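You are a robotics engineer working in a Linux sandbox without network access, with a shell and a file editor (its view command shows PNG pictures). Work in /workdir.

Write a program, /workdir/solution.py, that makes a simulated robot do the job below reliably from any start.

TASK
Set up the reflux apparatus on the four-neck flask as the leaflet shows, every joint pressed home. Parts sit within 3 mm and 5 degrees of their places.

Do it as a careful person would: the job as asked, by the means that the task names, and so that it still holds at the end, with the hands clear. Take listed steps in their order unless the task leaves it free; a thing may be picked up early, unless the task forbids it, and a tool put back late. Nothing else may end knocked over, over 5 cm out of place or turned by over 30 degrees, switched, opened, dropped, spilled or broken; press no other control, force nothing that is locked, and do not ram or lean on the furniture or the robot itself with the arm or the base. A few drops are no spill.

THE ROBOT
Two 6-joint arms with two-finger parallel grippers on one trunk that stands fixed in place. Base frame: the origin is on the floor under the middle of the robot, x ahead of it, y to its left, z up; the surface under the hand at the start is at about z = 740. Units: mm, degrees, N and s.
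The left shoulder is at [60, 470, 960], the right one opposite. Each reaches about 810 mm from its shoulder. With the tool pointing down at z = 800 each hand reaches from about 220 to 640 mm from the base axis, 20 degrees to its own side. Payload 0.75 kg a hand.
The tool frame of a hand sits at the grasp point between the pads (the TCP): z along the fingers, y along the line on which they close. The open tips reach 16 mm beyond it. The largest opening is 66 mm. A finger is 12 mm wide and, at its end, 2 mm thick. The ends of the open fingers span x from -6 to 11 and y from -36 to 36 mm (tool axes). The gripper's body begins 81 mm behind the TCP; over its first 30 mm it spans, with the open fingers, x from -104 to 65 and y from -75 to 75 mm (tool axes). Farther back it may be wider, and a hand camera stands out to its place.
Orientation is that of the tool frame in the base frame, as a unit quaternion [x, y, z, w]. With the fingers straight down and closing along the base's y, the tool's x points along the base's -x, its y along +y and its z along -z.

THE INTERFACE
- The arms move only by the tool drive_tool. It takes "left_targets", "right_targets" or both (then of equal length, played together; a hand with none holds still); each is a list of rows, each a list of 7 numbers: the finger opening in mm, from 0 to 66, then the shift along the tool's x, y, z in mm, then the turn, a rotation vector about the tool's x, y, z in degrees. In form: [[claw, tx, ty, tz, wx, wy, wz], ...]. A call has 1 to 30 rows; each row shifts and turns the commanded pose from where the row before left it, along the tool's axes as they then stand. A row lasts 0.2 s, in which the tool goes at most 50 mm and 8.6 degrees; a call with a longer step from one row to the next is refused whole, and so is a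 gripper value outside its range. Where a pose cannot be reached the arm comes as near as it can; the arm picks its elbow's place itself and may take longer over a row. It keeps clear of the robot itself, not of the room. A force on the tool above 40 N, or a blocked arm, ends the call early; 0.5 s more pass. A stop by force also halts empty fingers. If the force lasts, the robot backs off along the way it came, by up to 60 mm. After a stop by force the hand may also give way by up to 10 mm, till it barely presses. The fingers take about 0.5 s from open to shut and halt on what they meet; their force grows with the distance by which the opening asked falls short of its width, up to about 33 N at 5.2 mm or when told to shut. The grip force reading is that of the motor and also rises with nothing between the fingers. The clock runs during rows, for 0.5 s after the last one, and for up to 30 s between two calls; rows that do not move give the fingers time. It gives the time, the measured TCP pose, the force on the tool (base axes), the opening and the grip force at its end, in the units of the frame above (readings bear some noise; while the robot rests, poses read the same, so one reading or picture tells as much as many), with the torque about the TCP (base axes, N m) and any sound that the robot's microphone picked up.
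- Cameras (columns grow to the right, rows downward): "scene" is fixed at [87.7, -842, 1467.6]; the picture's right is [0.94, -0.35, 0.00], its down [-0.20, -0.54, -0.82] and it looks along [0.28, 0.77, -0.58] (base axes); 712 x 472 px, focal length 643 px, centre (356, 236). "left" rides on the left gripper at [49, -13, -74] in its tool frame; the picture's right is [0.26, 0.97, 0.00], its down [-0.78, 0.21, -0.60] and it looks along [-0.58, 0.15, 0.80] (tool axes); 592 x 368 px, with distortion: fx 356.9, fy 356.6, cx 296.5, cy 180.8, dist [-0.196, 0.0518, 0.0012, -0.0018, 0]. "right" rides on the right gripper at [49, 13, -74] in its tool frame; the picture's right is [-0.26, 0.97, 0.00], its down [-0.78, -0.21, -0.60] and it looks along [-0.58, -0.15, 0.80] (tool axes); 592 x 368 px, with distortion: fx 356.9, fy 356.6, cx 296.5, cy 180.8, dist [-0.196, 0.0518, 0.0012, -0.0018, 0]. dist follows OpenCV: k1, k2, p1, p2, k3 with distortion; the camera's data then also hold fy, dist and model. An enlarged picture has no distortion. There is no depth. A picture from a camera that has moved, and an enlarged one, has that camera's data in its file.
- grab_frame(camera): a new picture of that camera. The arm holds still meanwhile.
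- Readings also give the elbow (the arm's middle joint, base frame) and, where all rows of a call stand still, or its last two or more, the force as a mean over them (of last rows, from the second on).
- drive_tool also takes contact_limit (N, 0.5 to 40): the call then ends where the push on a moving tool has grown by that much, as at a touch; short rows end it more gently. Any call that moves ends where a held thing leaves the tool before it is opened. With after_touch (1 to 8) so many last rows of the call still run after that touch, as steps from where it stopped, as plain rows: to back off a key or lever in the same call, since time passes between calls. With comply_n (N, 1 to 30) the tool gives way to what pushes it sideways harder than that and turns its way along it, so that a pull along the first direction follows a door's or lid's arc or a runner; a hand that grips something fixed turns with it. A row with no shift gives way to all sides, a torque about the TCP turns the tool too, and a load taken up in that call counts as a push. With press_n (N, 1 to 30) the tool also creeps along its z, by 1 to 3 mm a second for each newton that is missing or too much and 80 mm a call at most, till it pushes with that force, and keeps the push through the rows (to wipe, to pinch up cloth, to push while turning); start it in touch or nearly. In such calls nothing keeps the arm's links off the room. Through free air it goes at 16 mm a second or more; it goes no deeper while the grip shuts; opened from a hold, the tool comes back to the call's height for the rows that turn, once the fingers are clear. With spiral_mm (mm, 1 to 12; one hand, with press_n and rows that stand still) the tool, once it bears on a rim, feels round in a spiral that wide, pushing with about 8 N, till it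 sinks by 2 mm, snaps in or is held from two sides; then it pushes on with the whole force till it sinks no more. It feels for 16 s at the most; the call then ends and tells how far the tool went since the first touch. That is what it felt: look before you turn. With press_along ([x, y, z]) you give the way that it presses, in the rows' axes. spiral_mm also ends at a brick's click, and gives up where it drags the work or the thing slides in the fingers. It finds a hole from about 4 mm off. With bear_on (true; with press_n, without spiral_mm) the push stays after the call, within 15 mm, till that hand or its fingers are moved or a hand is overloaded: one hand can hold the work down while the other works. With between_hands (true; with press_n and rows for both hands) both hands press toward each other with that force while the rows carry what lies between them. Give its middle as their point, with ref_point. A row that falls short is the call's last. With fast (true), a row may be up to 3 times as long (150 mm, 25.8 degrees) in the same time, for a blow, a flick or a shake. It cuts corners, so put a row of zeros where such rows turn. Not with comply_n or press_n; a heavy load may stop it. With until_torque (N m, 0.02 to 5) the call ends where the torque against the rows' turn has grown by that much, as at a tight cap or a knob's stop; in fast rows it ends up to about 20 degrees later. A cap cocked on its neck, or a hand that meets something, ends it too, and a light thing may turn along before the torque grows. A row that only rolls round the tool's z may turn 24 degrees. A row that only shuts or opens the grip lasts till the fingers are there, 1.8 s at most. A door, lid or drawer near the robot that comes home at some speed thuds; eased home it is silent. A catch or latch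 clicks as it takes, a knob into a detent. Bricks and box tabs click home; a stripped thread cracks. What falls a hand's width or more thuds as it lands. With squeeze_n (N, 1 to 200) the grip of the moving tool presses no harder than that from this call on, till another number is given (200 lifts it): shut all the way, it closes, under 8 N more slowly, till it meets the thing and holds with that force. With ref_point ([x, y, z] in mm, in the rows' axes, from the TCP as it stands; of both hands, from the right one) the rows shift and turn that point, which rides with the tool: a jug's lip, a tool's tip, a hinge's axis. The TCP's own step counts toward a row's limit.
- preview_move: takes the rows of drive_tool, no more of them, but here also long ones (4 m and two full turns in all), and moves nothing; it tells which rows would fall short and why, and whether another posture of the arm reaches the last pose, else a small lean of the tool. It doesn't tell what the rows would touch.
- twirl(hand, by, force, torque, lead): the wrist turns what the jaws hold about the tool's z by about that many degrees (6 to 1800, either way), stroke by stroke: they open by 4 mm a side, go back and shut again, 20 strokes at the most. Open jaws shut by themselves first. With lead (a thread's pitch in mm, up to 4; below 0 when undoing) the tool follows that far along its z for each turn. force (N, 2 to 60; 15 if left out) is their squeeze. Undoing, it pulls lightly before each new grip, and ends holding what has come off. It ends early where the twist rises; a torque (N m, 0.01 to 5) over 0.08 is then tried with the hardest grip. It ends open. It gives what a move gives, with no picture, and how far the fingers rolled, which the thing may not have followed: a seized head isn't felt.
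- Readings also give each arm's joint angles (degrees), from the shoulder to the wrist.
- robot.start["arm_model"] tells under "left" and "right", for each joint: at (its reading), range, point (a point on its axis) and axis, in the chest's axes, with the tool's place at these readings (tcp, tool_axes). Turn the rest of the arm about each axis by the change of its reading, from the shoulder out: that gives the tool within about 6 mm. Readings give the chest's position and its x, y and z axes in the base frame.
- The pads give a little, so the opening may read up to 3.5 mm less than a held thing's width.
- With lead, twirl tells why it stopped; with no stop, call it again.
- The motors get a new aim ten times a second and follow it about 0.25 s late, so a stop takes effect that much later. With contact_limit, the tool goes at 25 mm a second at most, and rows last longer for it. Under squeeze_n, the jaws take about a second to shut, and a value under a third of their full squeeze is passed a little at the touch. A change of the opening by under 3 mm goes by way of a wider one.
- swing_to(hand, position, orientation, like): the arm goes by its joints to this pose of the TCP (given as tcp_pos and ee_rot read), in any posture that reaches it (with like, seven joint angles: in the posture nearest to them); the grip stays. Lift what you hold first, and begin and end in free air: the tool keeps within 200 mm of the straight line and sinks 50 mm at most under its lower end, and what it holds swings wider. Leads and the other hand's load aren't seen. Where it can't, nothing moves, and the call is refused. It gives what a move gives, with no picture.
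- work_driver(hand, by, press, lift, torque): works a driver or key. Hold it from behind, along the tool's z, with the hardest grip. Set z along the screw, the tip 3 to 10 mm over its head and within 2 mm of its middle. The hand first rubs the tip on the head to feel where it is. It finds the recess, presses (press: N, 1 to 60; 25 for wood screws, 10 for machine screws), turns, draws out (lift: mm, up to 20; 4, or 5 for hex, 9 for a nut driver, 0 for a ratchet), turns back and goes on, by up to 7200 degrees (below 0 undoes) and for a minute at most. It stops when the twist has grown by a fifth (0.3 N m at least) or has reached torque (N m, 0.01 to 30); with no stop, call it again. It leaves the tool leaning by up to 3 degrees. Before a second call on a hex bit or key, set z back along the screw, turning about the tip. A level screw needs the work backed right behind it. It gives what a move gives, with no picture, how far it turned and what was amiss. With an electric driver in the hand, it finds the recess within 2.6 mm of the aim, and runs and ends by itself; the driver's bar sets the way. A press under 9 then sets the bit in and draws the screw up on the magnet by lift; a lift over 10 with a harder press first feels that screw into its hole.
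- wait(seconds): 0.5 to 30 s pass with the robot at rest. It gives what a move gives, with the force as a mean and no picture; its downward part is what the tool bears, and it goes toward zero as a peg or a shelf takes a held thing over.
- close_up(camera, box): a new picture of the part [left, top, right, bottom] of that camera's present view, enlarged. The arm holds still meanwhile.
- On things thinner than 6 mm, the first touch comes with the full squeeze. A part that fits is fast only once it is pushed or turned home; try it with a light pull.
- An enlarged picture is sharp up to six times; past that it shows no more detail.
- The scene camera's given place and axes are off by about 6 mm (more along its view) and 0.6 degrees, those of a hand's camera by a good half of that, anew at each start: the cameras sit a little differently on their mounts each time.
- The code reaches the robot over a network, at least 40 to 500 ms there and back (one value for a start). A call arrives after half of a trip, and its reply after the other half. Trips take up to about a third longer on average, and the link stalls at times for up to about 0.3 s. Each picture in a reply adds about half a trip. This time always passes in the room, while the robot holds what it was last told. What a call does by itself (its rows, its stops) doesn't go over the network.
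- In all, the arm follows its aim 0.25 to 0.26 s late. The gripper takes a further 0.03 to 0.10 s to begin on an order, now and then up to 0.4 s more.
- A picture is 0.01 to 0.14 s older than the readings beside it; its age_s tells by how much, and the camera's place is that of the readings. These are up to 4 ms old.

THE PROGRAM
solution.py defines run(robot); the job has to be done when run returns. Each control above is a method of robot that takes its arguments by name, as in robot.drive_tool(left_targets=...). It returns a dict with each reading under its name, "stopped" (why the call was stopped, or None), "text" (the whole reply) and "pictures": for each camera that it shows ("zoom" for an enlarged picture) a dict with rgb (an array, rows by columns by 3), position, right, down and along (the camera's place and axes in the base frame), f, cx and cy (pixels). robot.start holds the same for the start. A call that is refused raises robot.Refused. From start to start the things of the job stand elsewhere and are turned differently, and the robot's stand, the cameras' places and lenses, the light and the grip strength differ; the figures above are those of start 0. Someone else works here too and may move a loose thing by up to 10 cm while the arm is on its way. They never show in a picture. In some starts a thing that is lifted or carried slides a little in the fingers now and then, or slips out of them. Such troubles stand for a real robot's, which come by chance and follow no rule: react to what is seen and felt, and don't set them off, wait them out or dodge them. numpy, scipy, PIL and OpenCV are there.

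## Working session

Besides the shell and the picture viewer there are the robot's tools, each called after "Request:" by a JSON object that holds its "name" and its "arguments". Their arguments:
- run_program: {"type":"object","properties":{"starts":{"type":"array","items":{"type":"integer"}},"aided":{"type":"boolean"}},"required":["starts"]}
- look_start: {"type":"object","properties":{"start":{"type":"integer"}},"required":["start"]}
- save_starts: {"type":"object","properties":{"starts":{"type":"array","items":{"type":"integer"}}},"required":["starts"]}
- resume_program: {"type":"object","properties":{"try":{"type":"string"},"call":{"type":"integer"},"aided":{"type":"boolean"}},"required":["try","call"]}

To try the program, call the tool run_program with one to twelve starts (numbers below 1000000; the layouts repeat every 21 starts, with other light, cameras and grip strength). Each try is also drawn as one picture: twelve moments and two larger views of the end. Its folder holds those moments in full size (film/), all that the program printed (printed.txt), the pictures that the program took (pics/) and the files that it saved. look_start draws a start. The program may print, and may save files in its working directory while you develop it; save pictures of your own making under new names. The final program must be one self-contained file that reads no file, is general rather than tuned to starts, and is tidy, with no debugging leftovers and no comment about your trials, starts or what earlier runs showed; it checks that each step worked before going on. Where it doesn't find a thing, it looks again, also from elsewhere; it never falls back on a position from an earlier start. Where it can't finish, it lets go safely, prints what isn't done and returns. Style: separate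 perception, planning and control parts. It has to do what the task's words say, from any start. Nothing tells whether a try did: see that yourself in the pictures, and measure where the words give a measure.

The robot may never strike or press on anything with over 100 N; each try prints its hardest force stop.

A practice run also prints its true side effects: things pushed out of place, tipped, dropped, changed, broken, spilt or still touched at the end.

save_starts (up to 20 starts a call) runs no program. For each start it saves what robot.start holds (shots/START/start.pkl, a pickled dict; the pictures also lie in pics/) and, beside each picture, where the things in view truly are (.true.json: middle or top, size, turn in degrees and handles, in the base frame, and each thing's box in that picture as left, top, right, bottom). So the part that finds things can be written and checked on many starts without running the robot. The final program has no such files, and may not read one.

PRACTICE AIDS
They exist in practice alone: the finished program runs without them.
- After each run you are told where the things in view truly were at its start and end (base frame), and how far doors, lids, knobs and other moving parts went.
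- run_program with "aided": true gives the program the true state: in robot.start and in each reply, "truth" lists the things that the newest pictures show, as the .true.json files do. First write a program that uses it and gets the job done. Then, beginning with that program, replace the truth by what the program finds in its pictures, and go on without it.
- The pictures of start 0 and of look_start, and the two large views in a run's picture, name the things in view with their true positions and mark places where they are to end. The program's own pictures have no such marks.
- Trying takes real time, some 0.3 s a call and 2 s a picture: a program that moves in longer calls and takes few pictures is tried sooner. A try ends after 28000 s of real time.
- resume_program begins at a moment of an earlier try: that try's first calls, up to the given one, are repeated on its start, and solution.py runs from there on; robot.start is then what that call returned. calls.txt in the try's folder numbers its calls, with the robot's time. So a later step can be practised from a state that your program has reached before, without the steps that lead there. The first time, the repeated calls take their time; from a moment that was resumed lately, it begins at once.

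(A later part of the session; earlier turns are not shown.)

```bash
cd /workdir && cat src/00_head.py src/10_geometry.py src/15_shapes.py
```

```text
"""Sets up the reflux apparatus on the four-neck flask as the leaflet shows."""
import base64
import copy
import io
import itertools
import lzma
import re
from dataclasses import astuple, dataclass, replace
from functools import cache, cached_property

import cv2
import numpy as np
from scipy.linalg import block_diag
from scipy.spatial.transform import Rotation
# --------------------------------------------------------------------------
# Geometry
# --------------------------------------------------------------------------
X_AXIS, Y_AXIS, UP = np.eye(3)
TABLE = 740.0
HANDS = ('left', 'right')


def other(hand):
    return HANDS[hand == HANDS[0]]


def norm(v):
    return np.sqrt(np.einsum('...i,...i', v, v))


def unit(v):
    v = np.asarray(v, float)
    return v / np.maximum(norm(v), 1e-12)[..., None]


def rotation(vector):
    """Rotation matrices from rotation vectors in degrees."""
    vector = np.array(vector, float)
    return Rotation.from_rotvec(vector.reshape(-1, 3), degrees=True).as_matrix().reshape(vector.shape + (3,))


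def turn_of(matrix):
    """Rotation vectors in degrees from rotation matrices."""
    matrix = np.array(matrix)
    return Rotation.from_matrix(matrix.reshape(-1, 3, 3)).as_rotvec(degrees=True).reshape(matrix.shape[:-1])


def about(axis, degrees):
    """Rotations about coordinate axis 0, 1 or 2."""
    angle = np.radians(degrees)
    matrix = np.zeros(np.shape(angle) + (3, 3))
    i, j = (axis + 1) % 3, (axis + 2) % 3
    matrix[..., axis, axis] = 1
    matrix[..., i, i] = matrix[..., j, j] = np.cos(angle)
    matrix[..., j, i] = np.sin(angle)
    matrix[..., i, j] = -np.sin(angle)
    return matrix


def pose(matrix=np.eye(3), place=(0, 0, 0)):
    matrix, place = np.asarray(matrix, float), np.asarray(place, float)
    result = np.zeros(np.broadcast_shapes(matrix.shape[:-2], place.shape[:-1]) + (4, 4))
    result[..., :3, :3], result[..., :3, 3], result[..., 3, 3] = matrix, place, 1
    return result


def inverse(frame):
    back = np.swapaxes(frame[..., :3, :3], -1, -2)
    return pose(back, -(back @ frame[..., :3, 3:])[..., 0])


def carry(frame, points):
    """Points given in one or many frames, in the axes that the frames are given in."""
    points = np.asarray(points, float)
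    if points.ndim == 1:
        return frame[..., :3, :3] @ points + frame[..., :3, 3]
    return points @ np.swapaxes(frame[..., :3, :3], -1, -2) + frame[..., None, :3, 3]


def shifted(frame, shift):
    return pose(frame[..., :3, :3], frame[..., :3, 3] + shift)


def nudged(frame, step):
    """The frame shifted by step[:3] and turned about its origin by step[3:], in base axes."""
    return pose(rotation(step[3:]) @ frame[:3, :3], frame[:3, 3] + step[:3])


def displaced(frame, step):
    """The frame shifted by step[:3] and turned by step[3:], in its own axes."""
    step = np.asarray(step, float)
    return frame @ pose(rotation(step[..., 3:]), step[..., :3])


def gap(start, end):
    """The step that nudges the frame start onto the frame end."""
    turn = end[..., :3, :3] @ np.swapaxes(start[..., :3, :3], -1, -2)
    return np.concatenate([end[..., :3, 3] - start[..., :3, 3], turn_of(turn)], -1)


def upright(x, y, z, yaw):
    return pose(about(2, yaw), np.stack(np.broadcast_arrays(x, y, z), -1))


def heading(vector):
    return np.degrees(np.arctan2(vector[..., 1], vector[..., 0]))


def angle_between(a, b):
    return np.degrees(np.arccos(np.clip((unit(a) * unit(b)).sum(-1), -1, 1)))


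def wrapped(degrees):
    return degrees - 360 * np.round(degrees / 360)


def frame_along(origin, axis, side=(0.31, 0.52, 0.13)):
    """A frame with its z along axis and its y as near to side as can be."""
    z = unit(axis)
    x = unit(np.cross(side, z))
    return pose(np.stack([x, np.cross(z, x), z], -1), origin)


def lifted(frame, distance):
    """The frame shifted along its own z."""
    return shifted(frame, frame[..., :3, 2] * np.asarray(distance, float)[..., None])


def combinations(*choices):
    """Every combination of the choices, as one array for each."""
    return [grid.ravel() for grid in np.meshgrid(*choices, indexing='ij')]


class Solids:
    """Boxes, cones and balls. A size is: half x, y and z, taper, padding; y < 0 makes it round."""

    def __init__(self, frames=(), sizes=()):
        self.frames = np.reshape(frames, (-1, 4, 4))
        self.sizes = np.reshape(sizes, (-1, 5))

    @classmethod
    def balls(cls, centres, radii):
        return cls(pose(place=centres), np.c_[np.zeros((len(radii), 4)), radii])

    def __add__(self, other):
        return Solids(np.r_[self.frames, other.frames], np.r_[self.sizes, other.sizes])

    def at(self, frame):
        return Solids(frame @ self.frames, self.sizes)

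    def _within(self, points, radii, far):
        """Those solids that may come within far of the balls."""
        low, high = points.min(0) - radii.max() - far, points.max(0) + radii.max() + far
        extents = np.abs(self.sizes[:, :3])
        extents[:, 1] = np.where(self.sizes[:, 1] < 0, extents[:, 0], extents[:, 1])
        extents = (np.abs(self.frames[:, :3, :3]) * (extents + np.abs(self.sizes[:, 3:4]) * extents[:, 2:])[:, None]).sum(2)
        extents += self.sizes[:, 4:]
        near = ((self.frames[:, :3, 3] + extents > low) & (self.frames[:, :3, 3] - extents < high)).all(1)
        return Solids(self.frames[near], self.sizes[near])

    def distance(self, points, radii=0.0, far=50.0):
        """From balls to the nearest solid: negative inside, and far at the most."""
        flat = np.reshape(points, (-1, 3)).astype('f4')
        radii = np.broadcast_to(radii, np.shape(points)[:-1]).ravel().astype('f4')
        result = np.full(len(flat), far, 'f4')
        near = self._within(flat, radii, far) if len(flat) else self
        turns, centres = near.frames[:, :3, :3].astype('f4'), near.frames[:, :3, 3].astype('f4')
        sizes = near.sizes.astype('f4')
        bounds = norm(np.maximum(sizes[:, :3], 0)) + sizes[:, 4] + np.float32(far + 2)
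        for first in range(0, len(flat), 4000):
            some, pads = flat[first:first + 4000], radii[first:first + 4000]
            apart = (some ** 2).sum(1)[:, None] + (centres ** 2).sum(1) - 2 * some @ centres.T
            i, j = np.nonzero(apart < (bounds + pads[:, None]) ** 2)
            x, y, z = np.einsum('nk,nkl->ln', some[i] - centres[j], turns[j])
            wide, deep, high, taper, pad = sizes[j].T
            over = np.where(deep < 0, np.hypot(x, y) - taper * z, np.abs(x)) - wide
            over = np.array([over, np.where(deep < 0, -far, np.abs(y) - deep), np.abs(z) - high])
            outside = np.sqrt((np.maximum(over, 0) ** 2).sum(0))
            np.minimum.at(result, first + i, outside + np.minimum(over.max(0), 0) - pad - pads[i])
        return result.reshape(np.shape(points)[:-1])
# --------------------------------------------------------------------------
# The things of the job: their sizes, and what the leaflet asks
# --------------------------------------------------------------------------
class Shape:
    """A rigid thing's solids, its visible edges and the marks by which it is recognised."""

    SPACING = 2.5

    def __init__(self, name):
        self.name = name
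        self.solids = Solids()
        self.creases = np.zeros((0, 6))     # point, direction
        self.flanks = np.zeros((0, 9))      # point on the axis, axis, radius, taper, side
        self.balls = np.zeros((0, 4))       # centre, radius
        self.marks, self.sockets, self.grips = [], {}, []
        self.length, self.depth, self.middle, self.foot = 0.0, 0.0, 0.0, ''

    def _steps(self, length):
        count = int(np.clip(length / self.SPACING, 3, 40))
        return (np.arange(count) + 0.5) / count

    def ring(self, z, radius, frame=pose()):
        turns = about(2, 360 * self._steps(6 * radius))
        points = carry(frame, radius * turns[..., 0] + z * UP)
        self.creases = np.r_[self.creases, np.c_[points, turns[..., 1] @ frame[:3, :3].T]]
        return self

    def line(self, start, end):
        points = start + (end - start) * (0.05 + 0.9 * self._steps(norm(end - start))[:, None])
        self.creases = np.r_[self.creases, np.c_[points, np.broadcast_to(unit(end - start), points.shape)]]
        return self

    def tube(self, low, high, radius, top_radius=None, rims='', flanks=True, frame=pose()):
        """A cylinder or cone along the frame's z; rims names its sharp ends, 'l'ow or 'h'igh."""
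        top_radius = top_radius or radius
        taper, mean = (top_radius - radius) / (high - low), (radius + top_radius) / 2
        self.solids += Solids(lifted(frame, (low + high) / 2), (mean, -1, (high - low) / 2, taper, 0))
        inset = min(0.5 * mean, (high - low) / 2)
        for z in np.linspace(low + inset, high - inset, int((high - low) / max(mean, 6)) + 1):
            self.balls = np.r_[self.balls, [[*carry(frame, z * UP), radius + taper * (z - low)]]]
        for rise, side in itertools.product((high - low) * self._steps(high - low), (1, -1) * flanks):
            flank = [*carry(frame, (low + rise) * UP), *frame[:3, 2], radius + taper * rise, taper, side]
            self.flanks = np.r_[self.flanks, [flank]]
        for end in rims:
            self.ring(*((low, radius) if end == 'l' else (high, top_radius)), frame)
        return self

    def block(self, low, high, edges='all', frame=pose()):
        """A box; edges is 'all', 'top' or 'none'."""
        low, high = np.array(low, float), np.array(high, float)
        self.solids += Solids(frame @ pose(place=(low + high) / 2), (*(high - low) / 2, 0, 0))
        corners = np.array(list(itertools.product(*zip(low, high))))
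        self.balls = np.r_[self.balls, np.c_[carry(frame, corners), np.ones(8)]]
        for a, b in itertools.combinations(corners, 2):
            if (a != b).sum() == 1 and (edges == 'all' or edges == 'top' and a[2] == b[2] == high[2]):
                self.line(carry(frame, a), carry(frame, b))
        return self

    def mark(self, label, *points):
        """Marks at the given points, or at the given heights on the axis."""
        for point in points:
            self.marks.append((f'{self.name} {label}', np.array(point if np.ndim(point) else point * UP, float)))
        return self

    @cached_property
    def mark_points(self):
        return np.array([point for _, point in self.marks])

    @cached_property
    def mark_labels(self):
        return np.array([LABELS.index(label) for label, _ in self.marks])

    def socket(self, name, mouth, large=False):
        """A ground socket whose mouth is the frame's origin, opening along its z."""
        self.sockets[name] = mouth
        length, low, high, rim = (18, 16.3, 17.8, 18.2) if large else (22, 10.9, 11.9, 13)
        self.tube(-length, -2.5, low, high, frame=mouth)
        return self.tube(-2.5, 0, rim, rims='lh', flanks=False, frame=mouth)

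    def outline(self, eye):
        """Points on the edges that an eye at this place would see, and the edges' directions."""
        centre, axis = self.flanks[:, :3], self.flanks[:, 3:6]
        radius, taper, side = self.flanks[:, 6:].T[..., None]
        height = ((eye - centre) * axis).sum(1, keepdims=True)
        across = eye - centre - height * axis
        cosine = (radius + taper * height) / np.maximum(norm(across), 1e-6)[:, None]
        seen = np.abs(cosine[:, 0]) < 0.9
        out = unit(across) * cosine + side * np.cross(axis, unit(across)) * np.sqrt(np.abs(1 - cosine ** 2))
        return (np.r_[self.creases[:, :3], (centre + radius * out)[seen]],
                np.r_[self.creases[:, 3:], unit(axis + taper * out)[seen]])


def part(name, length, depth, middle, grips, foot='small cone'):
    """A part: the origin is its tip and z its axis. A grip is a stretch: low, high, radius."""
    shape = Shape(name)
    shape.length, shape.depth, shape.middle, shape.grips, shape.foot = length, depth, middle, grips, foot
    return shape.mark('tip', 0).mark('top', length)


def build_parts():
    sideways = pose(about(0, -90))
    cone = (0, 26, 8.7)
    septum = part('septum', 42, 26, 25, [(28, 42, 12.6), cone]).mark('neck', 27)
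    septum.tube(0, 28, 7.8, 9.7, 'l').tube(28, 41, 12.6, rims='lh')

    stopper = part('stopper', 44, 26, 26, [(29, 44, 12.6), cone]).mark('neck', 27)
    stopper.tube(0, 26.5, 7.8, 9.6, 'lh').tube(26.5, 28.7, 11.1, rims='l', flanks=False)
    stopper.tube(28.7, 43.5, 12.9, rims='lh')

    adapter = part('adapter', 58, 26, 32, [(41, 58, 12), cone]).mark('neck', 27)
    adapter.tube(0, 26.5, 7.8, 9.6, 'l').tube(26.5, 40.8, 11.1, rims='l').tube(40.8, 58, 12, rims='lh')
    adapter.ring(58, 5.7).sockets['top'] = pose(place=58 * UP)

    drier = part('drying tube', 86, 26, 50, [(44, 77, 13.5), cone]).mark('neck', 27).mark('beads', 60)
    drier.tube(0, 26.5, 7.8, 9.6, 'lh').tube(26.5, 44.4, 9, flanks=False).tube(44.4, 76.9, 13.5)
    drier.tube(76.9, 85, 11.9, 9.9, 'h', flanks=False)

    funnel = part('funnel', 181, 26, 95, [(84, 145, 16), (159, 178, 11.4), cone]).mark('neck', 27)
    funnel.mark('cock', 48.2).mark('handle', (0, 20, 48.2)).mark('foot', 82).mark('shoulder', 145)
    funnel.tube(0, 26.5, 7.8, 9.6, 'lh').tube(26.5, 58, 5, flanks=False).tube(58, 82, 5, 16).tube(82, 145, 16)
    funnel.tube(145, 159, 16, 10, flanks=False).socket('top', pose(place=181 * UP))
    funnel.tube(-13.9, 13.9, 6.3, rims='lh', frame=shifted(sideways, 48.2 * UP))
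    funnel.block((-11.5, 17, 45.7), (11.5, 22.5, 50.7))

    condenser = part('condenser', 189, 32, 95, [(54, 152, 17), (167, 186, 11.4), (0, 32, 13.6)], 'large cone')
    condenser.mark('neck', 33).mark('foot', 66.8).mark('shoulder', 142.6)
    condenser.mark('barb', (0, 33, 66.8), (0, 33, 142.6))
    condenser.tube(0, 32.2, 12.5, 14.7, 'lh').tube(32.2, 52, 14, flanks=False).tube(52, 152, 16.9, rims='h')
    condenser.tube(152, 167, 16, 10, flanks=False).socket('top', pose(place=189 * UP))
    for height in (66.8, 142.6):
        condenser.tube(18, 36.8, 3.5, rims='h', frame=shifted(sideways, height * UP))

    thermometer = part('thermometer', 207, 138, 110, [(153, 206, 3.5), (60, 137, 3.5)], 'bulb')
    thermometer.mark('stem', 80).mark('collar', 145).tube(0, 8, 3.5, flanks=False).tube(8, 138, 3.5)
    thermometer.tube(138, 152, 6.3, rims='lh').tube(152, 206.4, 3.5, rims='h')
    return {shape.name: shape for shape in (adapter, septum, condenser, funnel, drier, stopper, thermometer)}


def build_stand():
    """The flask on its stand: the origin lies on the table under the flask, x points to the rod."""
    stand, rod = Shape('stand'), pose(place=(85.1, 0, 0))
    stand.block((-61.4, -69.6, 0), (108.7, 69.6, 12), 'top').tube(12, 55.5, 53, rims='h')
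    stand.solids += Solids.balls([(0, 0, 65), (85.1, -22, 129)], [41.6, 11])
    stand.tube(12, 235.4, 5.9, rims='h', frame=rod).block((-12.2, -12.2, 117.1), (12.2, 12.2, 140.5), frame=rod)
    stand.tube(20, 73, 4.5, frame=pose(about(1, 90), 128.8 * UP)).tube(124.2, 133.5, 19.4, rims='lh')
    stand.tube(100, 141, 16, flanks=False).socket('centre', pose(place=159 * UP), large=True)
    for name, bearing in (('left', 90), ('front', 180), ('right', 270)):
        mouth = pose(about(2, bearing)) @ pose(about(1, 27), (49.3, 0, 144.9)) @ pose(about(2, -bearing))
        stand.socket(name, mouth).tube(-50, -22, 10, flanks=False, frame=mouth).mark('side', mouth[:3, 3])
    stand.mark('mouth', 159).mark('clamp', 129).mark('liquid', 65).mark('rod', (85.1, 0, 235.4))
    return stand.mark('boss', (85.1, 0, 129)).mark('corner', *itertools.product((-61.4, 108.7), (-69.6, 69.6), [12]))


def build_furniture():
    def cup(shape, label, y, top, radius, rim):
        place = pose(place=(0, y, 0))
        shape.tube(16, top - 2, radius, frame=place).tube(top - 2, top, rim, rims='h', flanks=False, frame=place)
        shape.ring(top, radius - 1.8, place).mark(label, (0, y, top)).sockets[y] = lifted(place, top)

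    holder, rack = Shape('holder'), Shape('rack')
    for shape in (holder, rack):
        shape.block((-45, -115, 0), (45, 115, 16), 'top')
    for y in (-84, -28, 28, 84):
        cup(rack, 'outer cup' if abs(y) > 50 else 'inner cup', y, 39, 11.2, 13.1)
    cup(holder, 'small cup', -75, 39, 11.2, 13.1)
    cup(holder, 'large cup', 75, 44.7, 16.2, 18.1)
    holder.tube(16, 85, 7.3, rims='h').mark('tube', 85).sockets['tube'] = pose(place=85 * UP)

    leaflet = Shape('leaflet').block((0, -210, 0), (8, 210, 299), 'none', pose(about(1, 27.5), (-96, 0, 0)))
    leaflet.block((-80, -210, 0), (97, 210, 6), 'none').block((42, -210, 0), (97, 210, 265), 'none')
    for label, y in (('left', 210), ('right', -210)):
        leaflet.mark(label + ' foot', (-96, y, 0)).mark(label + ' head', (42, y, 265))
    return {shape.name: shape for shape in (build_stand(), holder, rack, leaflet)}


PARTS, FURNITURE = build_parts(), build_furniture()
SHAPES = {**PARTS, **FURNITURE}
LABELS = sorted({label for shape in SHAPES.values() for label, _ in shape.marks}) + ['clutter', 'tray']
# Where the floors of the cups lie that take each kind of foot.
CUPS = {'small cone': [('holder', (0, -75, 16)), *(('rack', (0, y, 16)) for y in (-84, -28, 28, 84))],
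        'large cone': [('holder', (0, 75, 16))], 'bulb': [('holder', (0, 0, 16))]}

# The leaflet's steps: each part with the thing and the socket that take it.
STEPS = [{'adapter': ('stand', 'right'), 'septum': ('stand', 'front')},
         {'condenser': ('stand', 'centre'), 'funnel': ('stand', 'left')},
         {'drying tube': ('condenser', 'top'), 'stopper': ('funnel', 'top'), 'thermometer': ('adapter', 'top')}]
SEATS = {name: seat for step in STEPS for name, seat in step.items()}
# Turns in the socket that point the hose barbs to the rod and the stopcock to the front.
FACINGS = {'condenser': -90.0, 'funnel': 90.0}
```

```bash
cd /workdir && cat src/30_pictures.py src/32_marks.py
```

```text
# --------------------------------------------------------------------------
# Perception: pictures
# --------------------------------------------------------------------------
class Picture:
    """A picture with its lens. Points and rays are in the camera's frame; a ray is (x / z, y / z)."""

    def __init__(self, camera, data):
        self.camera, self.rgb = camera, data['rgb']
        self.size = np.array(self.rgb.shape[1::-1])
        self.focal = np.array([data['f'], data.get('fy', data['f'])])
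        self.centre = np.array([data['cx'], data['cy']])
        self.lens = np.array(data.get('dist', np.zeros(5)), float)
        axes = np.column_stack([data['right'], data['down'], data['along']])
        self.stated = pose(Rotation.from_matrix(axes).as_matrix(), data['position'])

    def _bend(self, rays):
        k1, k2, p1, p2, _ = self.lens
        x, y, square = rays[..., 0], rays[..., 1], (rays ** 2).sum(-1)
        skew = np.stack([2 * p1 * x * y + p2 * (square + 2 * x * x), 2 * p2 * x * y + p1 * (square + 2 * y * y)], -1)
        return rays * (k1 * square + k2 * square ** 2)[..., None] + skew

    def pixels(self, points):
        rays = points[..., :2] / np.maximum(points[..., 2:], 1e-3)
        return (rays + self._bend(np.clip(rays, -1.3, 1.3))) * self.focal + self.centre

    def rays(self, pixels):
        rays = bent = (pixels - self.centre) / self.focal
        for _ in range(12):
            rays = bent - self._bend(rays)
        return rays

    def shows(self, points, border=0.0):
        pixels = self.pixels(points)
        return (points[..., 2] > 20) & ((pixels > border) & (pixels < self.size - border)).all(-1)

    @cached_property
    def tones(self):
        """Smoothed colours on a scale on which the grain is even."""
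        return 22 * np.sqrt(cv2.GaussianBlur(self.rgb.astype('f4'), (0, 0), 0.7) + 10)

    def profiles(self, pixels, along, steps):
        """The slopes of the picture across each given pixel and direction, at evenly spaced steps."""
        grid = (pixels - 0.5)[:, None, None] + (along[:, ::-1] * [1, -1])[:, None, None] * steps[:, None, None]
        grid = (grid + along[:, None, None] * [[-1.5], [0], [1.5]]).reshape(len(pixels), -1, 2).astype('f4')
        tones = cv2.remap(self.tones, grid, None, cv2.INTER_LINEAR, borderMode=cv2.BORDER_REPLICATE)
        return norm(np.gradient(tones.reshape(len(pixels), -1, 3, 3).mean(2), steps, axis=1)) / np.sqrt(3)

    def edges_near(self, pixels, along, reach):
        """The best edge within reach across each given pixel and direction, and how clear it is."""
        steps = np.arange(-int(2 * reach.max()) - 3, int(2 * reach.max()) + 4) / 2
        slope, share = self.profiles(pixels, along, steps), steps / reach[:, None]
        merit = crests(slope) * (np.abs(share) <= 1)
        row, best = np.arange(len(pixels)), (merit * np.exp(-1.4 * share ** 2))[:, 1:-1].argmax(1) + 1
        before, here, after = (slope[row, best + k] for k in (-1, 0, 1))
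        offset = steps[best] + np.clip((before - after) / np.minimum(before - 2 * here + after, -1e-6) / 4, -0.5, 0.5)
        return pixels + offset[:, None] * along[:, ::-1] * [1, -1], clarity_of(merit[row, best])


def crests(slopes):
    """Rows of slopes with only their peaks left."""
    return np.minimum(slopes, 15) * (slopes > np.roll(slopes, 1, 1)) * (slopes >= np.roll(slopes, -1, 1))


def clarity_of(slope):
    return np.clip((slope - 1.5) / 5, 0, 1)


def in_sight(points, eye, screens, clear=0.0):
    """Whether an eye sees points past the solids; what lies within clear of a point hides nothing."""
    way = norm(eye - points)[:, None]
    outward = np.r_[0.7 * np.arange(1, 22) ** 2, np.arange(340, min(way.max(initial=0), 1300), 32)]
    steps = np.c_[np.tile(outward, (len(way), 1)), way - np.arange(30, 115, 7)]
    passed = points[:, None] + unit(eye - points)[:, None] * steps[..., None]
    return ~((screens.distance(passed, far=1.0) < -0.15) & (steps > clear) & (steps < way - 25)).any(1)


def visible_outline(picture, eye, shape, frame, screens):
    """Points on a thing's edges that a picture shows, and their directions, in the thing's frame."""
    relative = inverse(eye) @ frame
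    points, directions = shape.outline(inverse(relative)[:3, 3])
    shown = picture.shows(carry(relative, points), 5)
    shown[shown] = in_sight(carry(frame, points[shown]), eye[:3, 3], screens)
    return points[shown], directions[shown]


def trace(picture, relative, points, directions, reach):
    """Seeks a thing's edges within reach mm: where each was found, how clearly, and at what share of the reach."""
    seen = carry(relative, points)
    pixels, ahead = picture.pixels(seen), picture.pixels(seen + 0.1 * directions @ relative[:3, :3].T)
    reach = np.maximum(reach * picture.focal[0] / seen[:, 2], min(1.5, 1.7 * reach))
    found, clarity = picture.edges_near(pixels, unit(ahead - pixels), reach)
    return found, clarity, norm(found - pixels) / reach


def edge_lines(picture, relative, points, directions, reach):
    """Finds a thing's edges within reach mm. A line holds a point of the thing, and the normal,
    the offset and the weight of the line of rays on which that point was seen."""
    seen = carry(relative, points)
    ahead = seen + 0.1 * directions @ relative[:3, :3].T
    found, clarity, share = trace(picture, relative, points, directions, reach)
    noise = np.hypot(0.5 / picture.focal[0], 0.15 / seen[:, 2])
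    normals = unit(ahead[:, :2] / ahead[:, 2:] - seen[:, :2] / seen[:, 2:])[:, ::-1] * [1, -1]
    return np.c_[points, normals, (picture.rays(found) * normals).sum(1), clarity / (1 + 8 * share ** 2) / noise ** 2 / 10]


class EdgeMap:
    """The edges that a picture has on both sides of a thing's outline, for trying many poses at little cost."""

    REACH = 14.0    # mm
    BINS = 141

    def __init__(self, picture, relative, points, directions):
        seen = carry(relative, points)
        pixels, scale = picture.pixels(seen), picture.focal[0] / seen[:, 2:]
        along = unit(picture.pixels(seen + 0.1 * directions @ relative[:3, :3].T) - pixels)
        moved = picture.pixels(carry(displaced(relative, 0.1 * np.eye(6)), points)) - pixels
        self.slopes = 10 * (moved * along[:, ::-1] * [1, -1]).sum(-1) / scale.T
        steps = np.arange(-int(2 * self.REACH * scale.max()), int(2 * self.REACH * scale.max()) + 1) / 2
        clarity = clarity_of(crests(picture.profiles(pixels, along, steps))).astype('f4')
        row, step = np.nonzero(clarity)
        bins = np.rint((steps[step] / scale[row, 0] / self.REACH + 1) * (self.BINS // 2)).astype(int)
        self.edges = np.zeros((len(points), self.BINS + 2), 'f4')
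        np.maximum.at(self.edges, (row, np.clip(bins, -1, self.BINS) + 1), clarity[row, step])

    def merits(self, moves, slack):
        """How many points of the outline come within slack mm of an edge, for moves of the thing in its own axes."""
        pitch = self.REACH / (self.BINS // 2)
        near = np.zeros_like(self.edges)
        for shift in range(-int(2 * slack / pitch), int(2 * slack / pitch) + 1):
            near = np.maximum(near, np.roll(self.edges, shift, 1) * np.float32(np.exp(-0.5 * (shift * pitch / slack) ** 2)))
        near -= near.mean(1, keepdims=True)
        near[:, [0, -1]] = 0
        bins = np.clip(np.rint((moves @ self.slopes) / pitch).astype(int) + self.BINS // 2 + 1, 0, self.BINS + 1)
        return near[np.arange(len(near)), bins].sum(1)
# --------------------------------------------------------------------------
# Perception: marks
# --------------------------------------------------------------------------
class MarkFinder:
    """A small convolutional network that gives each label's likelihood in each cell of 4 x 4 pixels."""

    LEVELS = (1.0, 0.62, 0.38, 0.24)    # reductions at which a picture is searched
    COARSEST, FINEST = 0.55, 1.6        # pixels for each mm, between which marks are found

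    def __init__(self):
        packed = np.load(io.BytesIO(lzma.decompress(base64.b85decode(''.join(NETWORK.split())))))
        arrays = [packed[name] for name in packed.files]
        self.layers = [(weights * scales.astype('f4'), bias.astype('f4'))
                       for weights, (scales, bias) in zip(arrays[::2], arrays[1::2])]

    def _likelihoods(self, rgb):
        layers = iter(self.layers)

        def convolve(x):
            weights, bias = next(layers)
            size = len(weights)
            padded = np.pad(x, [(size // 2, size // 2)] * 2 + [(0, 0)])
            return bias + sum(padded[i:i + x.shape[0], j:j + x.shape[1]] @ weights[i, j]
                              for i in range(size) for j in range(size))

        def layer(x):
            return convolve(np.maximum(x, 0))

        def fold(x, k):
            rows, columns = x.shape[0] // k, x.shape[1] // k
            return x.reshape(rows, k, columns, -1).swapaxes(1, 2).reshape(rows, columns, -1)

        def unfold(x):
            return x.reshape(*x.shape[:2], 2, -1).swapaxes(1, 2).reshape(2 * x.shape[0], 2 * x.shape[1], -1)

        rgb = np.pad(rgb, [(0, -rgb.shape[0] % 32), (0, -rgb.shape[1] % 32), (0, 0)], constant_values=100)
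        x = convolve(fold(0.35 * (np.sqrt(rgb.astype('f4')) - 10), 4))
        x, finer = x + layer(x), []
        for _ in range(3):
            finer.append(x)
            x = layer(fold(x, 2))
            x = x + layer(x)
            x = x + layer(x)
        while finer:
            x = finer.pop() + unfold(layer(x))
            x = x + layer(x)
        return 1 / (1 + np.exp(-np.clip(layer(layer(x)), -20, 20)))

    def find(self, picture):
        found, near = [], np.arange(-2, 3)
        for level in self.LEVELS:
            chance = self._likelihoods(cv2.resize(picture.rgb, None, fx=level, fy=level, interpolation=cv2.INTER_AREA))
            row, column, label = np.nonzero((chance > 0.2) & (chance == cv2.dilate(chance, np.ones((3, 3), 'u1'))))
            around = np.pad(chance, [(2, 2), (2, 2), (0, 0)])[
                row[:, None, None] + 2 + near[:, None], column[:, None, None] + 2 + near, label[:, None, None]] ** 2
            cells = np.c_[column, row] + np.c_[around.sum(1) @ near, around.sum(2) @ near] / around.sum((1, 2))[:, None]
            rays = picture.rays((cells + 0.5) * 4 / level)
            found.append(np.c_[label, rays, chance[row, column, label], np.full(len(label), level)])
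        found = np.concatenate(found)
        return Marks(found[:, 0].astype(int), found[:, 1:3], found[:, 3], found[:, 4], picture.focal[0])


@dataclass
class Marks:
    """The marks that were found in one picture."""
    labels: np.ndarray
    rays: np.ndarray
    scores: np.ndarray
    levels: np.ndarray
    focal: float

    def of(self, shape):
        """Those marks that may belong to a thing."""
        own = np.isin(self.labels, shape.mark_labels)
        return Marks(self.labels[own], self.rays[own], self.scores[own], self.levels[own], self.focal)

    def misses(self, shape, relative):
        """The pixels between each mark of a thing and each found mark that may be it, and the pixels for each mm."""
        seen = carry(relative, shape.mark_points)[..., None, :]
        scale = self.focal / np.maximum(seen[..., 2], 30)
        serves = (scale * self.levels < MarkFinder.FINEST) & ((scale * self.levels > MarkFinder.COARSEST) | (self.levels == 1))
        apart = norm(seen[..., :2] * scale[..., None] - self.rays * self.focal)
        return np.where(serves & (shape.mark_labels[:, None] == self.labels) & (seen[..., 2] > 30), apart, np.inf), scale

    def merits(self, shape, relative, slack):
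        """How well each found mark fits each mark of a thing, whose place is slack mm in doubt."""
        apart, scale = self.misses(shape, relative)
        apart /= np.hypot(3 / self.levels, np.reshape(slack, (-1, 1)) * scale)
        merits = (apart < 3) * self.scores / (1 + apart ** 2)
        return merits * (merits >= merits.max(-2, keepdims=True))

    def lines(self, shape, relative, slack):
        """Two lines, as for edges, through each mark that fits the thing."""
        merits = self.merits(shape, relative, slack)
        mark, found = np.nonzero(merits > np.maximum(merits.max(1, keepdims=True, initial=0) - 1e-9, 0))
        weights = merits[mark, found] * (self.focal * self.levels[found] / 1.5) ** 2
        return np.concatenate([np.c_[shape.mark_points[mark], np.tile(normal, (len(mark), 1)),
                                     self.rays[found] @ normal, weights] for normal in np.eye(2)])

    def sights(self, label, eye):
        """Directions, in base axes, in which an eye found a label, and their scores."""
        chosen = np.nonzero(self.labels == label)[0]
        chosen = chosen[np.argsort(-self.scores[chosen])]
        close = norm(self.rays[chosen, None] - self.rays[chosen]) * self.focal * self.levels[chosen, None] < 6
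        chosen = chosen[~np.tril(close, -1).any(1)]
        return unit(np.c_[self.rays[chosen], np.ones(len(chosen))] @ eye[:3, :3].T), self.scores[chosen]


@dataclass
class View:
    """A picture with its marks, and both arms' postures and openings when it was taken."""
    picture: Picture
    marks: Marks
    postures: dict
    openings: dict
```

```bash
cd /workdir && cat src/35_world.py src/37_search.py src/38_watch.py
```

```text
# --------------------------------------------------------------------------
# Perception: where everything is
# --------------------------------------------------------------------------
@dataclass
class Evidence:
    """For a thing's pose: the marks that should show, that do, and that lie elsewhere;
    the points of its outline that should show, and those that lie on an edge."""
    due: int = 0
    shown: int = 0
    stray: int = 0
    outline: int = 0
    traced: float = 0.0

    def __add__(self, other):
        return Evidence(*np.add(astuple(self), astuple(other)))

    @property
    def fidelity(self):
        return (self.traced + 5) / (self.outline + 10)

    @property
    def confirms(self):
        if self.shown >= max(2, 0.3 * self.due, self.stray):
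            return self.fidelity >= 0.5
        return self.fidelity > 0.66 and self.stray <= self.shown + 1

    @property
    def denies(self):
        return self.fidelity < 0.5 and self.shown < 0.3 * self.due and (self.due >= 4 or self.stray >= 2)


class World:
    """One joint estimate, with its covariance, of the arms' errors, the cameras' places and the things' poses.

    Each has a slot of six numbers. Those of a thing displace its anchor, which is a frame in base
    axes; in the tool's axes while a hand holds the thing; in the stand's axes once it is seated.
    """

    ARM_SPREADS = {'base': (5, 2.5, 1.2, 0.3, 0.35, 0.1), 'joints': (1, 0.6, 0.6, 2.7, 2.2, 2.7),
                   'camera': (2.8, 2.8, 4, 0.3, 0.3, 0.3)}
    SCENE_SPREAD = (5, 5, 9, 0.5, 0.5, 0.5)
    SHAKE = (0.3, 0.3, 0.3, 0.06, 0.06, 0.06)       # of one picture's viewpoint
    MISFIT = (0.2, 0.2, 0.2, 0.2, 0.2, 0.3)         # of a shape's fit in one picture
    PLAY = (0.25, 0.25, 0.4, 0.2, 0.2, 3)           # of a seated part about its seat
    MARK_ROUNDS = (1.5, 0.8, 0.4, 0.2, 0.1, 0)      # shares of the doubt within which marks are paired
    EDGE_ROUNDS = (2.0, 1.6, 1.2, 1.0)              # mm within which edges are sought

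    def __init__(self, start):
        self.nominal = {hand: Kinematics(start, hand) for hand in HANDS}
        keys = [*itertools.product(HANDS, self.ARM_SPREADS), 'scene', *SHAPES]
        self.slots = {key: np.arange(6 * i, 6 * i + 6) for i, key in enumerate(keys)}
        self.mean, self.covariance = np.zeros(6 * len(keys)), np.eye(6 * len(keys))
        self.cameras = {name: Picture(name, data).stated for name, data in start['pictures'].items()}
        for hand in HANDS:
            self.cameras[hand] = inverse(stated_tool(start, hand)) @ self.cameras[hand]
        self.restart()

    def restart(self):
        self.anchors, self.holders, self.seated, self.clutter = {}, {}, set(), Solids()
        self.spreads = np.ones(len(self.mean))
        self._reset('scene', self.SCENE_SPREAD)
        for hand, (kind, spread) in itertools.product(HANDS, self.ARM_SPREADS.items()):
            self._reset((hand, kind), spread)

    @property
    def estimate(self):
        return self.mean.copy(), self.covariance.copy()

    @estimate.setter
    def estimate(self, values):
        self.mean, self.covariance = (some.copy() for some in values)

    def widen(self):
        """Keeps the estimate but gives up the trust in it, so that the same views can be used again."""
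        self.covariance = np.diag(self.spreads ** 2)

    def _reset(self, key, spread):
        slot = self.slots[key]
        self.mean[slot] = self.covariance[slot] = self.covariance[:, slot] = 0
        self.spreads[slot], self.covariance[slot, slot] = spread, np.square(spread)

    def put(self, name, anchor, spread, holder=None):
        """Starts a thing's estimate afresh; the spread is in mm and degrees along its own axes."""
        self.anchors[name], self.holders[name] = anchor, holder
        self.seated.discard(name)
        self._reset(name, spread)

    def fasten(self, name, frame):
        """Makes a part that has snapped home one with the stand."""
        self.put(name, inverse(self.frame('stand')) @ frame, self.PLAY)
        self.seated.add(name)

    def loosen(self, key, spread, pivot=pose()):
        """Allows for a change by the spread: for a thing, along and about the axes of a pivot in its frame."""
        axes = pivot[:3, :3]
        move = np.block([[axes, np.radians(np.cross(pivot[:3, 3], axes.T).T)], [0 * axes, axes]]) * spread
        self.covariance[np.ix_(self.slots[key], self.slots[key])] += move @ move.T

    def forget(self, name):
        self.anchors.pop(name, None)
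        self.holders.pop(name, None)
        self.seated.discard(name)

    def _values(self, key, state):
        return (self.mean if state is None else state)[..., self.slots[key]]

    def kinematics(self, hand, state=None):
        return self.nominal[hand].corrected(self._values((hand, 'base'), state), self._values((hand, 'joints'), state))

    def mount(self, hand, state=None):
        return displaced(self.cameras[hand], self._values((hand, 'camera'), state))

    def eye(self, camera, postures, state=None):
        if camera == 'scene':
            return displaced(self.cameras[camera], self._values(camera, state))
        return self.kinematics(camera, state).forward(postures[camera]) @ self.mount(camera, state)

    def local(self, name, state=None):
        """A thing's frame in the axes of its anchor; a round part's turn about its axis is left alone."""
        return displaced(self.anchors[name], self._values(name, state) * (1, 1, 1, 1, 1, name in FACINGS or name in FURNITURE))

    def frame(self, name, postures=None, state=None):
        hand, local = self.holders[name], self.local(name, state)
        if name in self.seated:
            return self.local('stand', state) @ local
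        return self.kinematics(hand, state).forward(postures[hand]) @ local if hand else local

    def doubt(self, function):
        """The covariance of a function of the state."""
        values = function(self.mean + 0.01 * np.eye(len(self.mean) + 1)[:, 1:])
        slopes = 100 * (values[1:] - values[0])
        return slopes.T @ self.covariance @ slopes

    def solids(self, postures, without=()):
        return sum((SHAPES[name].solids.at(self.frame(name, postures)) for name in self.anchors if name not in without),
                   self.clutter)

    def screens(self, camera, postures, openings, without=()):
        """Whatever can hide something from a camera."""
        solids = self.solids(postures, without)
        for hand in HANDS:
            tool, links, radius = link_balls(self.kinematics(hand), postures[hand])
            solids += (finger_solids if hand == camera else gripper_solids)(hand, openings[hand]).at(tool)
            solids += Solids.balls(links, np.full(len(links), radius))
        return solids

    def _sightings(self, views, names, state):
        """Each view with each thing, the thing's pose in the camera, and that pose's slopes by the state."""
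        states = state + 0.01 * np.eye(len(state) + 1)[:, 1:]
        for i, view in enumerate(views):
            shake = states[:, len(self.mean) + 6 * i:][:, :6]
            eyes = displaced(self.eye(view.picture.camera, view.postures, states), shake)
            for name in names:
                if view.picture.shows(carry(inverse(eyes[0]) @ self.frame(name, view.postures, state),
                                            SHAPES[name].mark_points), -40).any():
                    relative = inverse(eyes) @ self.frame(name, view.postures, states)
                    step = 100 * (inverse(relative[0]) @ relative[1:] - np.eye(4))
                    slopes = np.c_[step[:, :3, 3], np.degrees(step[:, [2, 0, 1], [1, 2, 0]])].T
                    yield (i, name), eyes[0], relative[0], slopes

    def _pull(self, lines, relative):
        """The normal equations by which lines displace a thing, weakened by the misfit."""
        seen, normals = carry(relative, lines[:, :3]), lines[:, 3:5]
        offsets = (normals * seen[:, :2]).sum(1) / seen[:, 2]
        push = np.c_[normals, -offsets] / seen[:, 2:] @ relative[:3, :3]
        slopes = np.c_[push, np.radians(np.cross(lines[:, :3], push))]
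        weighted = slopes.T * lines[:, 6]
        normal = weighted @ slopes
        weaken = np.linalg.inv(np.eye(6) + normal * np.square(self.MISFIT))
        return weaken @ normal, weaken @ weighted @ (lines[:, 5] - offsets)

    @staticmethod
    def _mark_doubts(shape, covariance):
        """By how many mm a thing's marks may lie off, for a covariance of its pose."""
        levers = np.radians(np.cross(np.eye(3), shape.mark_points[:, None]))
        slopes = np.concatenate([np.broadcast_to(np.eye(3), levers.shape), levers], 1)
        return np.sqrt(np.einsum('nik,ij,njk->n', slopes, covariance, slopes))

    def _outline(self, view, eye, name, relative):
        screens = self.screens(view.picture.camera, view.postures, view.openings)
        return visible_outline(view.picture, eye, SHAPES[name], eye @ relative, screens)

    def _grope(self, name, views, state, spread, normal):
        """The change of a thing's estimate, within a spread, that lays its outline best on the views' edges."""
        maps, slot, rng = [], self.slots[name], np.random.default_rng(0)
        for (i, _), eye, relative, slopes in self._sightings(views, [name], state):
            outline = self._outline(views[i], eye, name, relative)
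            if len(outline[0]) > 5:
                maps.append((EdgeMap(views[i].picture, relative, *outline), slopes[:, slot].T))
        changes, axes = np.zeros((1, 6)), np.linalg.cholesky(spread).T
        for slack, width in ((1.2, 1.6), (0.8, 0.5), (0.6, 0.2), (0.5, 0.08)):
            scatter = rng.normal(size=(1500, 6)) @ axes * width * rng.uniform(0.3, 1, (1500, 1))
            changes = np.r_[changes, changes[rng.integers(len(changes), size=len(scatter))] + scatter]
            merits = sum(edges.merits(changes @ slopes, slack) for edges, slopes in maps)
            merits = merits / 3 - 3 * np.log1p(((changes @ normal) * changes).sum(1) / 6)
            changes = changes[np.argsort(-merits)[:25]]
        return changes[0]

    def absorb(self, views, edges=True, names=None, sought=None):
        """Corrects the estimate by the marks, and then by the edges, that these views show."""
        prior = np.r_[self.mean, np.zeros(6 * len(views))]
        covariance = block_diag(self.covariance, np.diag(np.tile(np.square(self.SHAKE), len(views))))
        information, state, doubts, outlines = np.linalg.inv(covariance), prior.copy(), {}, {}
        for share, reach in [(share, 0) for share in self.MARK_ROUNDS] + [(0, r) for r in self.EDGE_ROUNDS * edges]:
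            normal, pull = information.copy(), information @ (prior - state)
            for key, eye, relative, slopes in self._sightings(views, names or self.anchors, state):
                view, name, shape = views[key[0]], key[1], SHAPES[key[1]]
                if key not in doubts:
                    doubts[key] = self._mark_doubts(shape, slopes @ covariance @ slopes.T)
                lines = view.marks.of(shape).lines(shape, relative, share * doubts[key])
                if reach and (len(lines) or self.holders[name] or name in ('stand', sought, *self.seated)):
                    if key not in outlines:
                        outlines[key] = self._outline(view, eye, name, relative)
                    if len(outlines[key][0]):
                        lines = np.r_[lines, edge_lines(view.picture, relative, *outlines[key], reach)]
                weight, force = self._pull(lines, relative)
                normal += slopes.T @ (weight + weight.T) / 2 @ slopes
                pull += slopes.T @ force
            state += np.linalg.solve(normal, pull)
            self.mean = state[:len(self.mean)].copy()
            if sought and share == reach == 0:
                block = np.ix_(self.slots[sought], self.slots[sought])
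                state[self.slots[sought]] += self._grope(sought, views, state, np.linalg.inv(information[block]), normal[block])
                self.mean = state[:len(self.mean)].copy()
        covariance = np.linalg.inv(normal)[:len(self.mean), :len(self.mean)]
        self.covariance = (covariance + covariance.T) / 2

    def fit(self, name, views):
        """Corrects one thing alone, by views from which all else has been learnt before."""
        trial, slot = copy.copy(self), self.slots[name]
        trial.absorb(views, names=[name], sought=name)
        self.mean[slot], self.covariance[np.ix_(slot, slot)] = trial.mean[slot], trial.covariance[np.ix_(slot, slot)]

    def vagueness(self, name):
        """By how many mm a thing's marks may lie off, as seen from the stand."""
        def points(states):
            return carry(inverse(self.local('stand', states)) @ self.local(name, states), SHAPES[name].mark_points)

        return np.sqrt(np.diag(self.doubt(lambda states: points(states).reshape(len(states), -1))).max())

    def evidence(self, name, view):
        """What a view says for and against a thing's being where it is thought to be."""
        shape, picture, frame = SHAPES[name], view.picture, self.frame(name, view.postures)
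        eye = self.eye(picture.camera, view.postures)
        relative, marks = inverse(eye) @ frame, view.marks.of(shape)
        seen = carry(relative, shape.mark_points)
        if not picture.shows(seen, -40).any():
            return Evidence()
        due = picture.shows(seen, 6) & (marks.focal > MarkFinder.COARSEST * seen[:, 2])
        screens = self.screens(picture.camera, view.postures, view.openings, without=[name])
        due &= in_sight(carry(frame, shape.mark_points), eye[:3, 3], screens, clear=3)
        shown = marks.merits(shape, relative, 1.0).max(1, initial=0) > 0.17
        apart, scale = marks.misses(shape, relative)
        stray = ((apart < 130 * scale) & (marks.scores > 0.6)).any(1) & ~shown & (name in PARTS)
        outline = visible_outline(picture, eye, shape, frame, screens + shape.solids.at(frame))
        clarity = trace(picture, relative, *outline, 0.6)[1] if len(outline[0]) and scale.max() > 0.7 else ()
        return Evidence((due | shown).sum(), shown.sum(), stray.sum(), len(clarity), np.sum(clarity))
class Search:
    """Finds things anew from the marks in some views."""

    def __init__(self, world, views):
        self.world, self.views = world, views
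        self.eyes = [world.eye(view.picture.camera, view.postures) for view in views]

    def _sights(self, label):
        """The eyes, directions and scores of all sights of a label."""
        rows = [np.zeros((0, 7))]
        for view, eye in zip(self.views, self.eyes):
            directions, scores = view.marks.sights(label, eye)
            rows.append(np.c_[np.tile(eye[:3, 3], (len(scores), 1)), directions, scores])
        rows = np.concatenate(rows)
        rows = rows[np.argsort(-rows[:, 6])[:80]]
        return rows[:, :3], rows[:, 3:6], rows[:, 6]

    @staticmethod
    def _distinct(points, scores, apart, most):
        kept = []
        for i in np.argsort(-scores):
            x, y, z = points[i]
            if 150 < x < 800 and abs(y) < 900 and TABLE - 25 < z < 1400 and len(kept) < most:
                kept += [i] * all(norm(points[i] - points[j]) > apart for j in kept)
        return points[kept]

    def at_height(self, label, height, most=8):
        """Where sights of a label come down to a height."""
        eyes, directions, scores = self._sights(label)
        ways = (height - eyes[:, 2]) / np.minimum(directions[:, 2], -1e-3)
        return self._distinct(eyes + ways[:, None] * directions, scores * (ways > 0), 6, most)

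    def crossings(self, label, slack, apart=6, most=5):
        """Where sights of a label from different eyes meet."""
        eyes, directions, scores = self._sights(label)
        a, b = np.triu_indices(len(eyes), 1)
        normals, between = np.cross(directions[a], directions[b]), eyes[b] - eyes[a]
        sines = np.maximum(norm(normals), 1e-6)
        ways = (np.cross(between, directions[b]) * normals).sum(1) / sines ** 2
        misses = (between * normals).sum(1) / sines
        points = eyes[a] + ways[:, None] * directions[a] + unit(normals) * misses[:, None] / 2
        good = (sines > 0.12) & (ways > 50) & (np.abs(misses) < 2 * slack + 2)
        points = points[good]
        passes = norm(np.cross(points[:, None] - eyes, directions)) / (slack + 1)
        return self._distinct(points, (scores / (1 + passes ** 2)).sum(1) + sines[good], apart, most)

    def _standing_frames(self, shape):
        places = [self.at_height(label, TABLE + point[2]) for label, point in zip(shape.mark_labels, shape.mark_points)]
        for (here, a), (there, b) in itertools.combinations(zip(places, shape.mark_points), 2):
            length = norm((b - a)[:2])
            for first, second in itertools.product(here, there):
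                if length > 45 and abs(norm((second - first)[:2]) - length) < 6 + 0.1 * length:
                    turn = about(2, heading(second - first) - heading(b - a))
                    yield pose(turn, (first + second - turn @ (a + b)) / 2)

    def _free_frames(self, shape, slack):
        central = [(self.crossings(label, slack), point[2]) for label, point in
                   zip(shape.mark_labels, shape.mark_points) if not point[:2].any()]
        rolls = np.arange(0, 360, 15) if shape.name in FACINGS else [0]
        for (here, a), (there, b) in itertools.combinations(central, 2):
            for first, second in itertools.product(here, there):
                if abs(norm(second - first) - abs(b - a)) < 3 + 2 * slack:
                    frame = frame_along((first + second) / 2, (second - first) * np.sign(b - a))
                    yield from lifted(frame, -(a + b) / 2) @ pose(about(2, rolls))

    def locate(self, name, slack, guesses=()):
        """The frame that fits a thing's marks best, or None."""
        shape = SHAPES[name]
        found = self._free_frames(shape, slack) if name in PARTS else self._standing_frames(shape)
        frames = np.reshape([*guesses, *found], (-1, 4, 4))
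        if name != 'stand':
            aside = np.abs(frames[:, 1, 3] - self.world.frame('stand')[1, 3])
            frames = frames[(aside < 300) & (frames[:, 0, 0] > 0.9) if name == 'leaflet' else aside < 520]
        if not len(frames):
            return None
        support = np.array([np.concatenate([view.marks.of(shape).merits(shape, inverse(eye) @ some, slack).max(2, initial=0).sum(1)
                                            for some in np.array_split(frames, len(frames) // 100 + 1)])
                            for view, eye in zip(self.views, self.eyes)])
        best = support.sum(0).argmax()
        return frames[best] if support[:, best].sum() > (2.2 if name in PARTS else 1.5) else None

    def hints(self, name):
        """Places at which single sights suggest a thing."""
        places = [self.at_height(label, TABLE + 0.7 * point[2] + 5, 2)
                  for label, point in zip(SHAPES[name].mark_labels, SHAPES[name].mark_points)]
        places = np.concatenate(places)
        return self._distinct(places, (norm(places[:, None] - places) < 80).sum(1), 100, 3)

    def clutter(self, postures):
        """Solids for the things nearby that are not of the job."""
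        known, solids = self.world.solids(postures), Solids()
        tray = [(place, 88, 15) for place in self.at_height(LABELS.index('tray'), TABLE + 14)]
        others = [(place, 42, max(place[2] - TABLE, 15)) for place in self.crossings(LABELS.index('clutter'), 5, 25, 14)]
        for place, radius, height in tray + others:
            if height < 100 and known.distance(place, far=80) > 55:
                solids += Solids(upright(*place[:2], TABLE + height, 0), (radius, -1, height, 0, 0))
        return solids
class Watch:
    """Takes pictures, and keeps the world's estimate in step with them."""

    SCALE = 2.3                                 # pixels for each mm that an enlarged picture should have
    CREEP = (0.03, 0.03, 0.03, 0.06, 0.06, 0.06)    # degrees by which the joints' errors differ between postures
    FOUND = {True: (4, 4, 4, 4, 4, 12), False: (6, 6, 0.5, 0.1, 0.1, 3)}    # spread of a part, or of furniture

    def __init__(self, body):
        start = body.robot.start
        self.body, self.world, self.finder = body, World(start), MarkFinder()
        self.lenses = {camera: Picture(camera, data) for camera, data in start['pictures'].items()}

    @property
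    def postures(self):
        return {hand: arm.q for hand, arm in self.body.arms.items()}

    def _view(self, picture):
        openings = {hand: arm.width for hand, arm in self.body.arms.items()}
        return View(picture, self.finder.find(picture), self.postures, openings)

    def first_views(self):
        return [self._view(picture) for picture in self.lenses.values()]

    def _box(self, camera, points, margin):
        """The part of a camera's view that holds the points and is worth enlarging, or None."""
        lens, seen = self.lenses[camera], carry(inverse(self.world.eye(camera, self.postures)), points)
        pixels, scale = np.clip(lens.pixels(seen), 0, lens.size), lens.focal[0] / max(seen[:, 2].mean(), 1)
        zoom = min(*lens.size / (np.ptp(pixels, axis=0) + 2 * margin * scale), self.SCALE / scale, 6)
        half = lens.size / zoom / 2
        middle = np.clip((pixels.min(0) + pixels.max(0)) / 2, half, lens.size - half)
        return [float(edge) for edge in (*middle - half, *middle + half)] if zoom > 1.25 else None

    def take(self, camera, points=None, margin=30.0):
        """A view from a camera, enlarged about the points if any are given."""
        box = None if points is None else self._box(camera, points, margin)
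        if box:
            return self._view(Picture(camera, self.body.call('close_up', camera=camera, box=box)['pictures']['zoom']))
        return self._view(Picture(camera, self.body.call('grab_frame', camera=camera)['pictures'][camera]))

    def marks_of(self, *names):
        return np.concatenate([carry(self.world.frame(name, self.postures), SHAPES[name].mark_points) for name in names])

    def overview(self):
        """Enlarged views of the whole work place from the scene camera."""
        middle = self.world.frame('stand')[1, 3] if 'stand' in self.world.anchors else -50
        bands = [np.transpose(combinations((260, 600), middle + np.array(span), (TABLE, TABLE + 150)))
                 for span in ((-330, -100), (-130, 100), (80, 380))]
        return [self.take('scene', corners, 0) for corners in bands]

    def absorb(self, views, sought=None):
        for hand in HANDS:
            self.world.loosen((hand, 'joints'), self.CREEP)
        self.world.absorb(views, sought=sought)

    def evidence(self, name, views):
        return sum((self.world.evidence(name, view) for view in views), Evidence())

    def settles(self, name, views):
        """Whether the views leave no doubt about where a thing is."""
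        if name not in self.world.anchors:
            return False
        each = [self.world.evidence(name, view) for view in views]
        total, telling = sum(each, Evidence()), sum(some.shown >= 2 and some.fidelity > 0.6 for some in each)
        return name in FURNITURE or (telling >= 2 and total.shown > 0.45 * total.due and self.world.vagueness(name) < 1.5)

    def _place(self, name, views, slack, guesses=()):
        frame = Search(self.world, views).locate(name, slack, guesses)
        if frame is not None:
            self.world.put(name, frame, np.array(self.FOUND[name in PARTS]) * (slack / 4) ** 0.7)
        return frame is not None

    def recognise(self, name, views):
        """Places a thing afresh by the views, or else forgets it."""
        guesses = [self.world.frame(name)] if name in self.world.anchors else []
        self.world.forget(name)
        if self._place(name, views, 3.0, guesses):
            self.world.fit(name, views)
            if not self.evidence(name, views).confirms:
                self.world.forget(name)

    def take_stock(self, views):
        """Starts the estimate afresh from views of the whole work place, whose cameras are still in doubt."""
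        world = self.world
        world.restart()
        for names, slack, edges in ((['stand'], 16.0, False), (SHAPES, 8.0, False), (SHAPES, 4.0, True)):
            world.widen()
            for name in names:
                if name not in world.anchors:
                    self._place(name, views, slack)
            if 'stand' not in world.anchors:
                return
            world.absorb(views, edges)
            for name in [name for name in world.anchors if name != 'stand' and not self.evidence(name, views).confirms]:
                world.forget(name)
        world.clutter = Search(world, views).clutter(self.postures)
```

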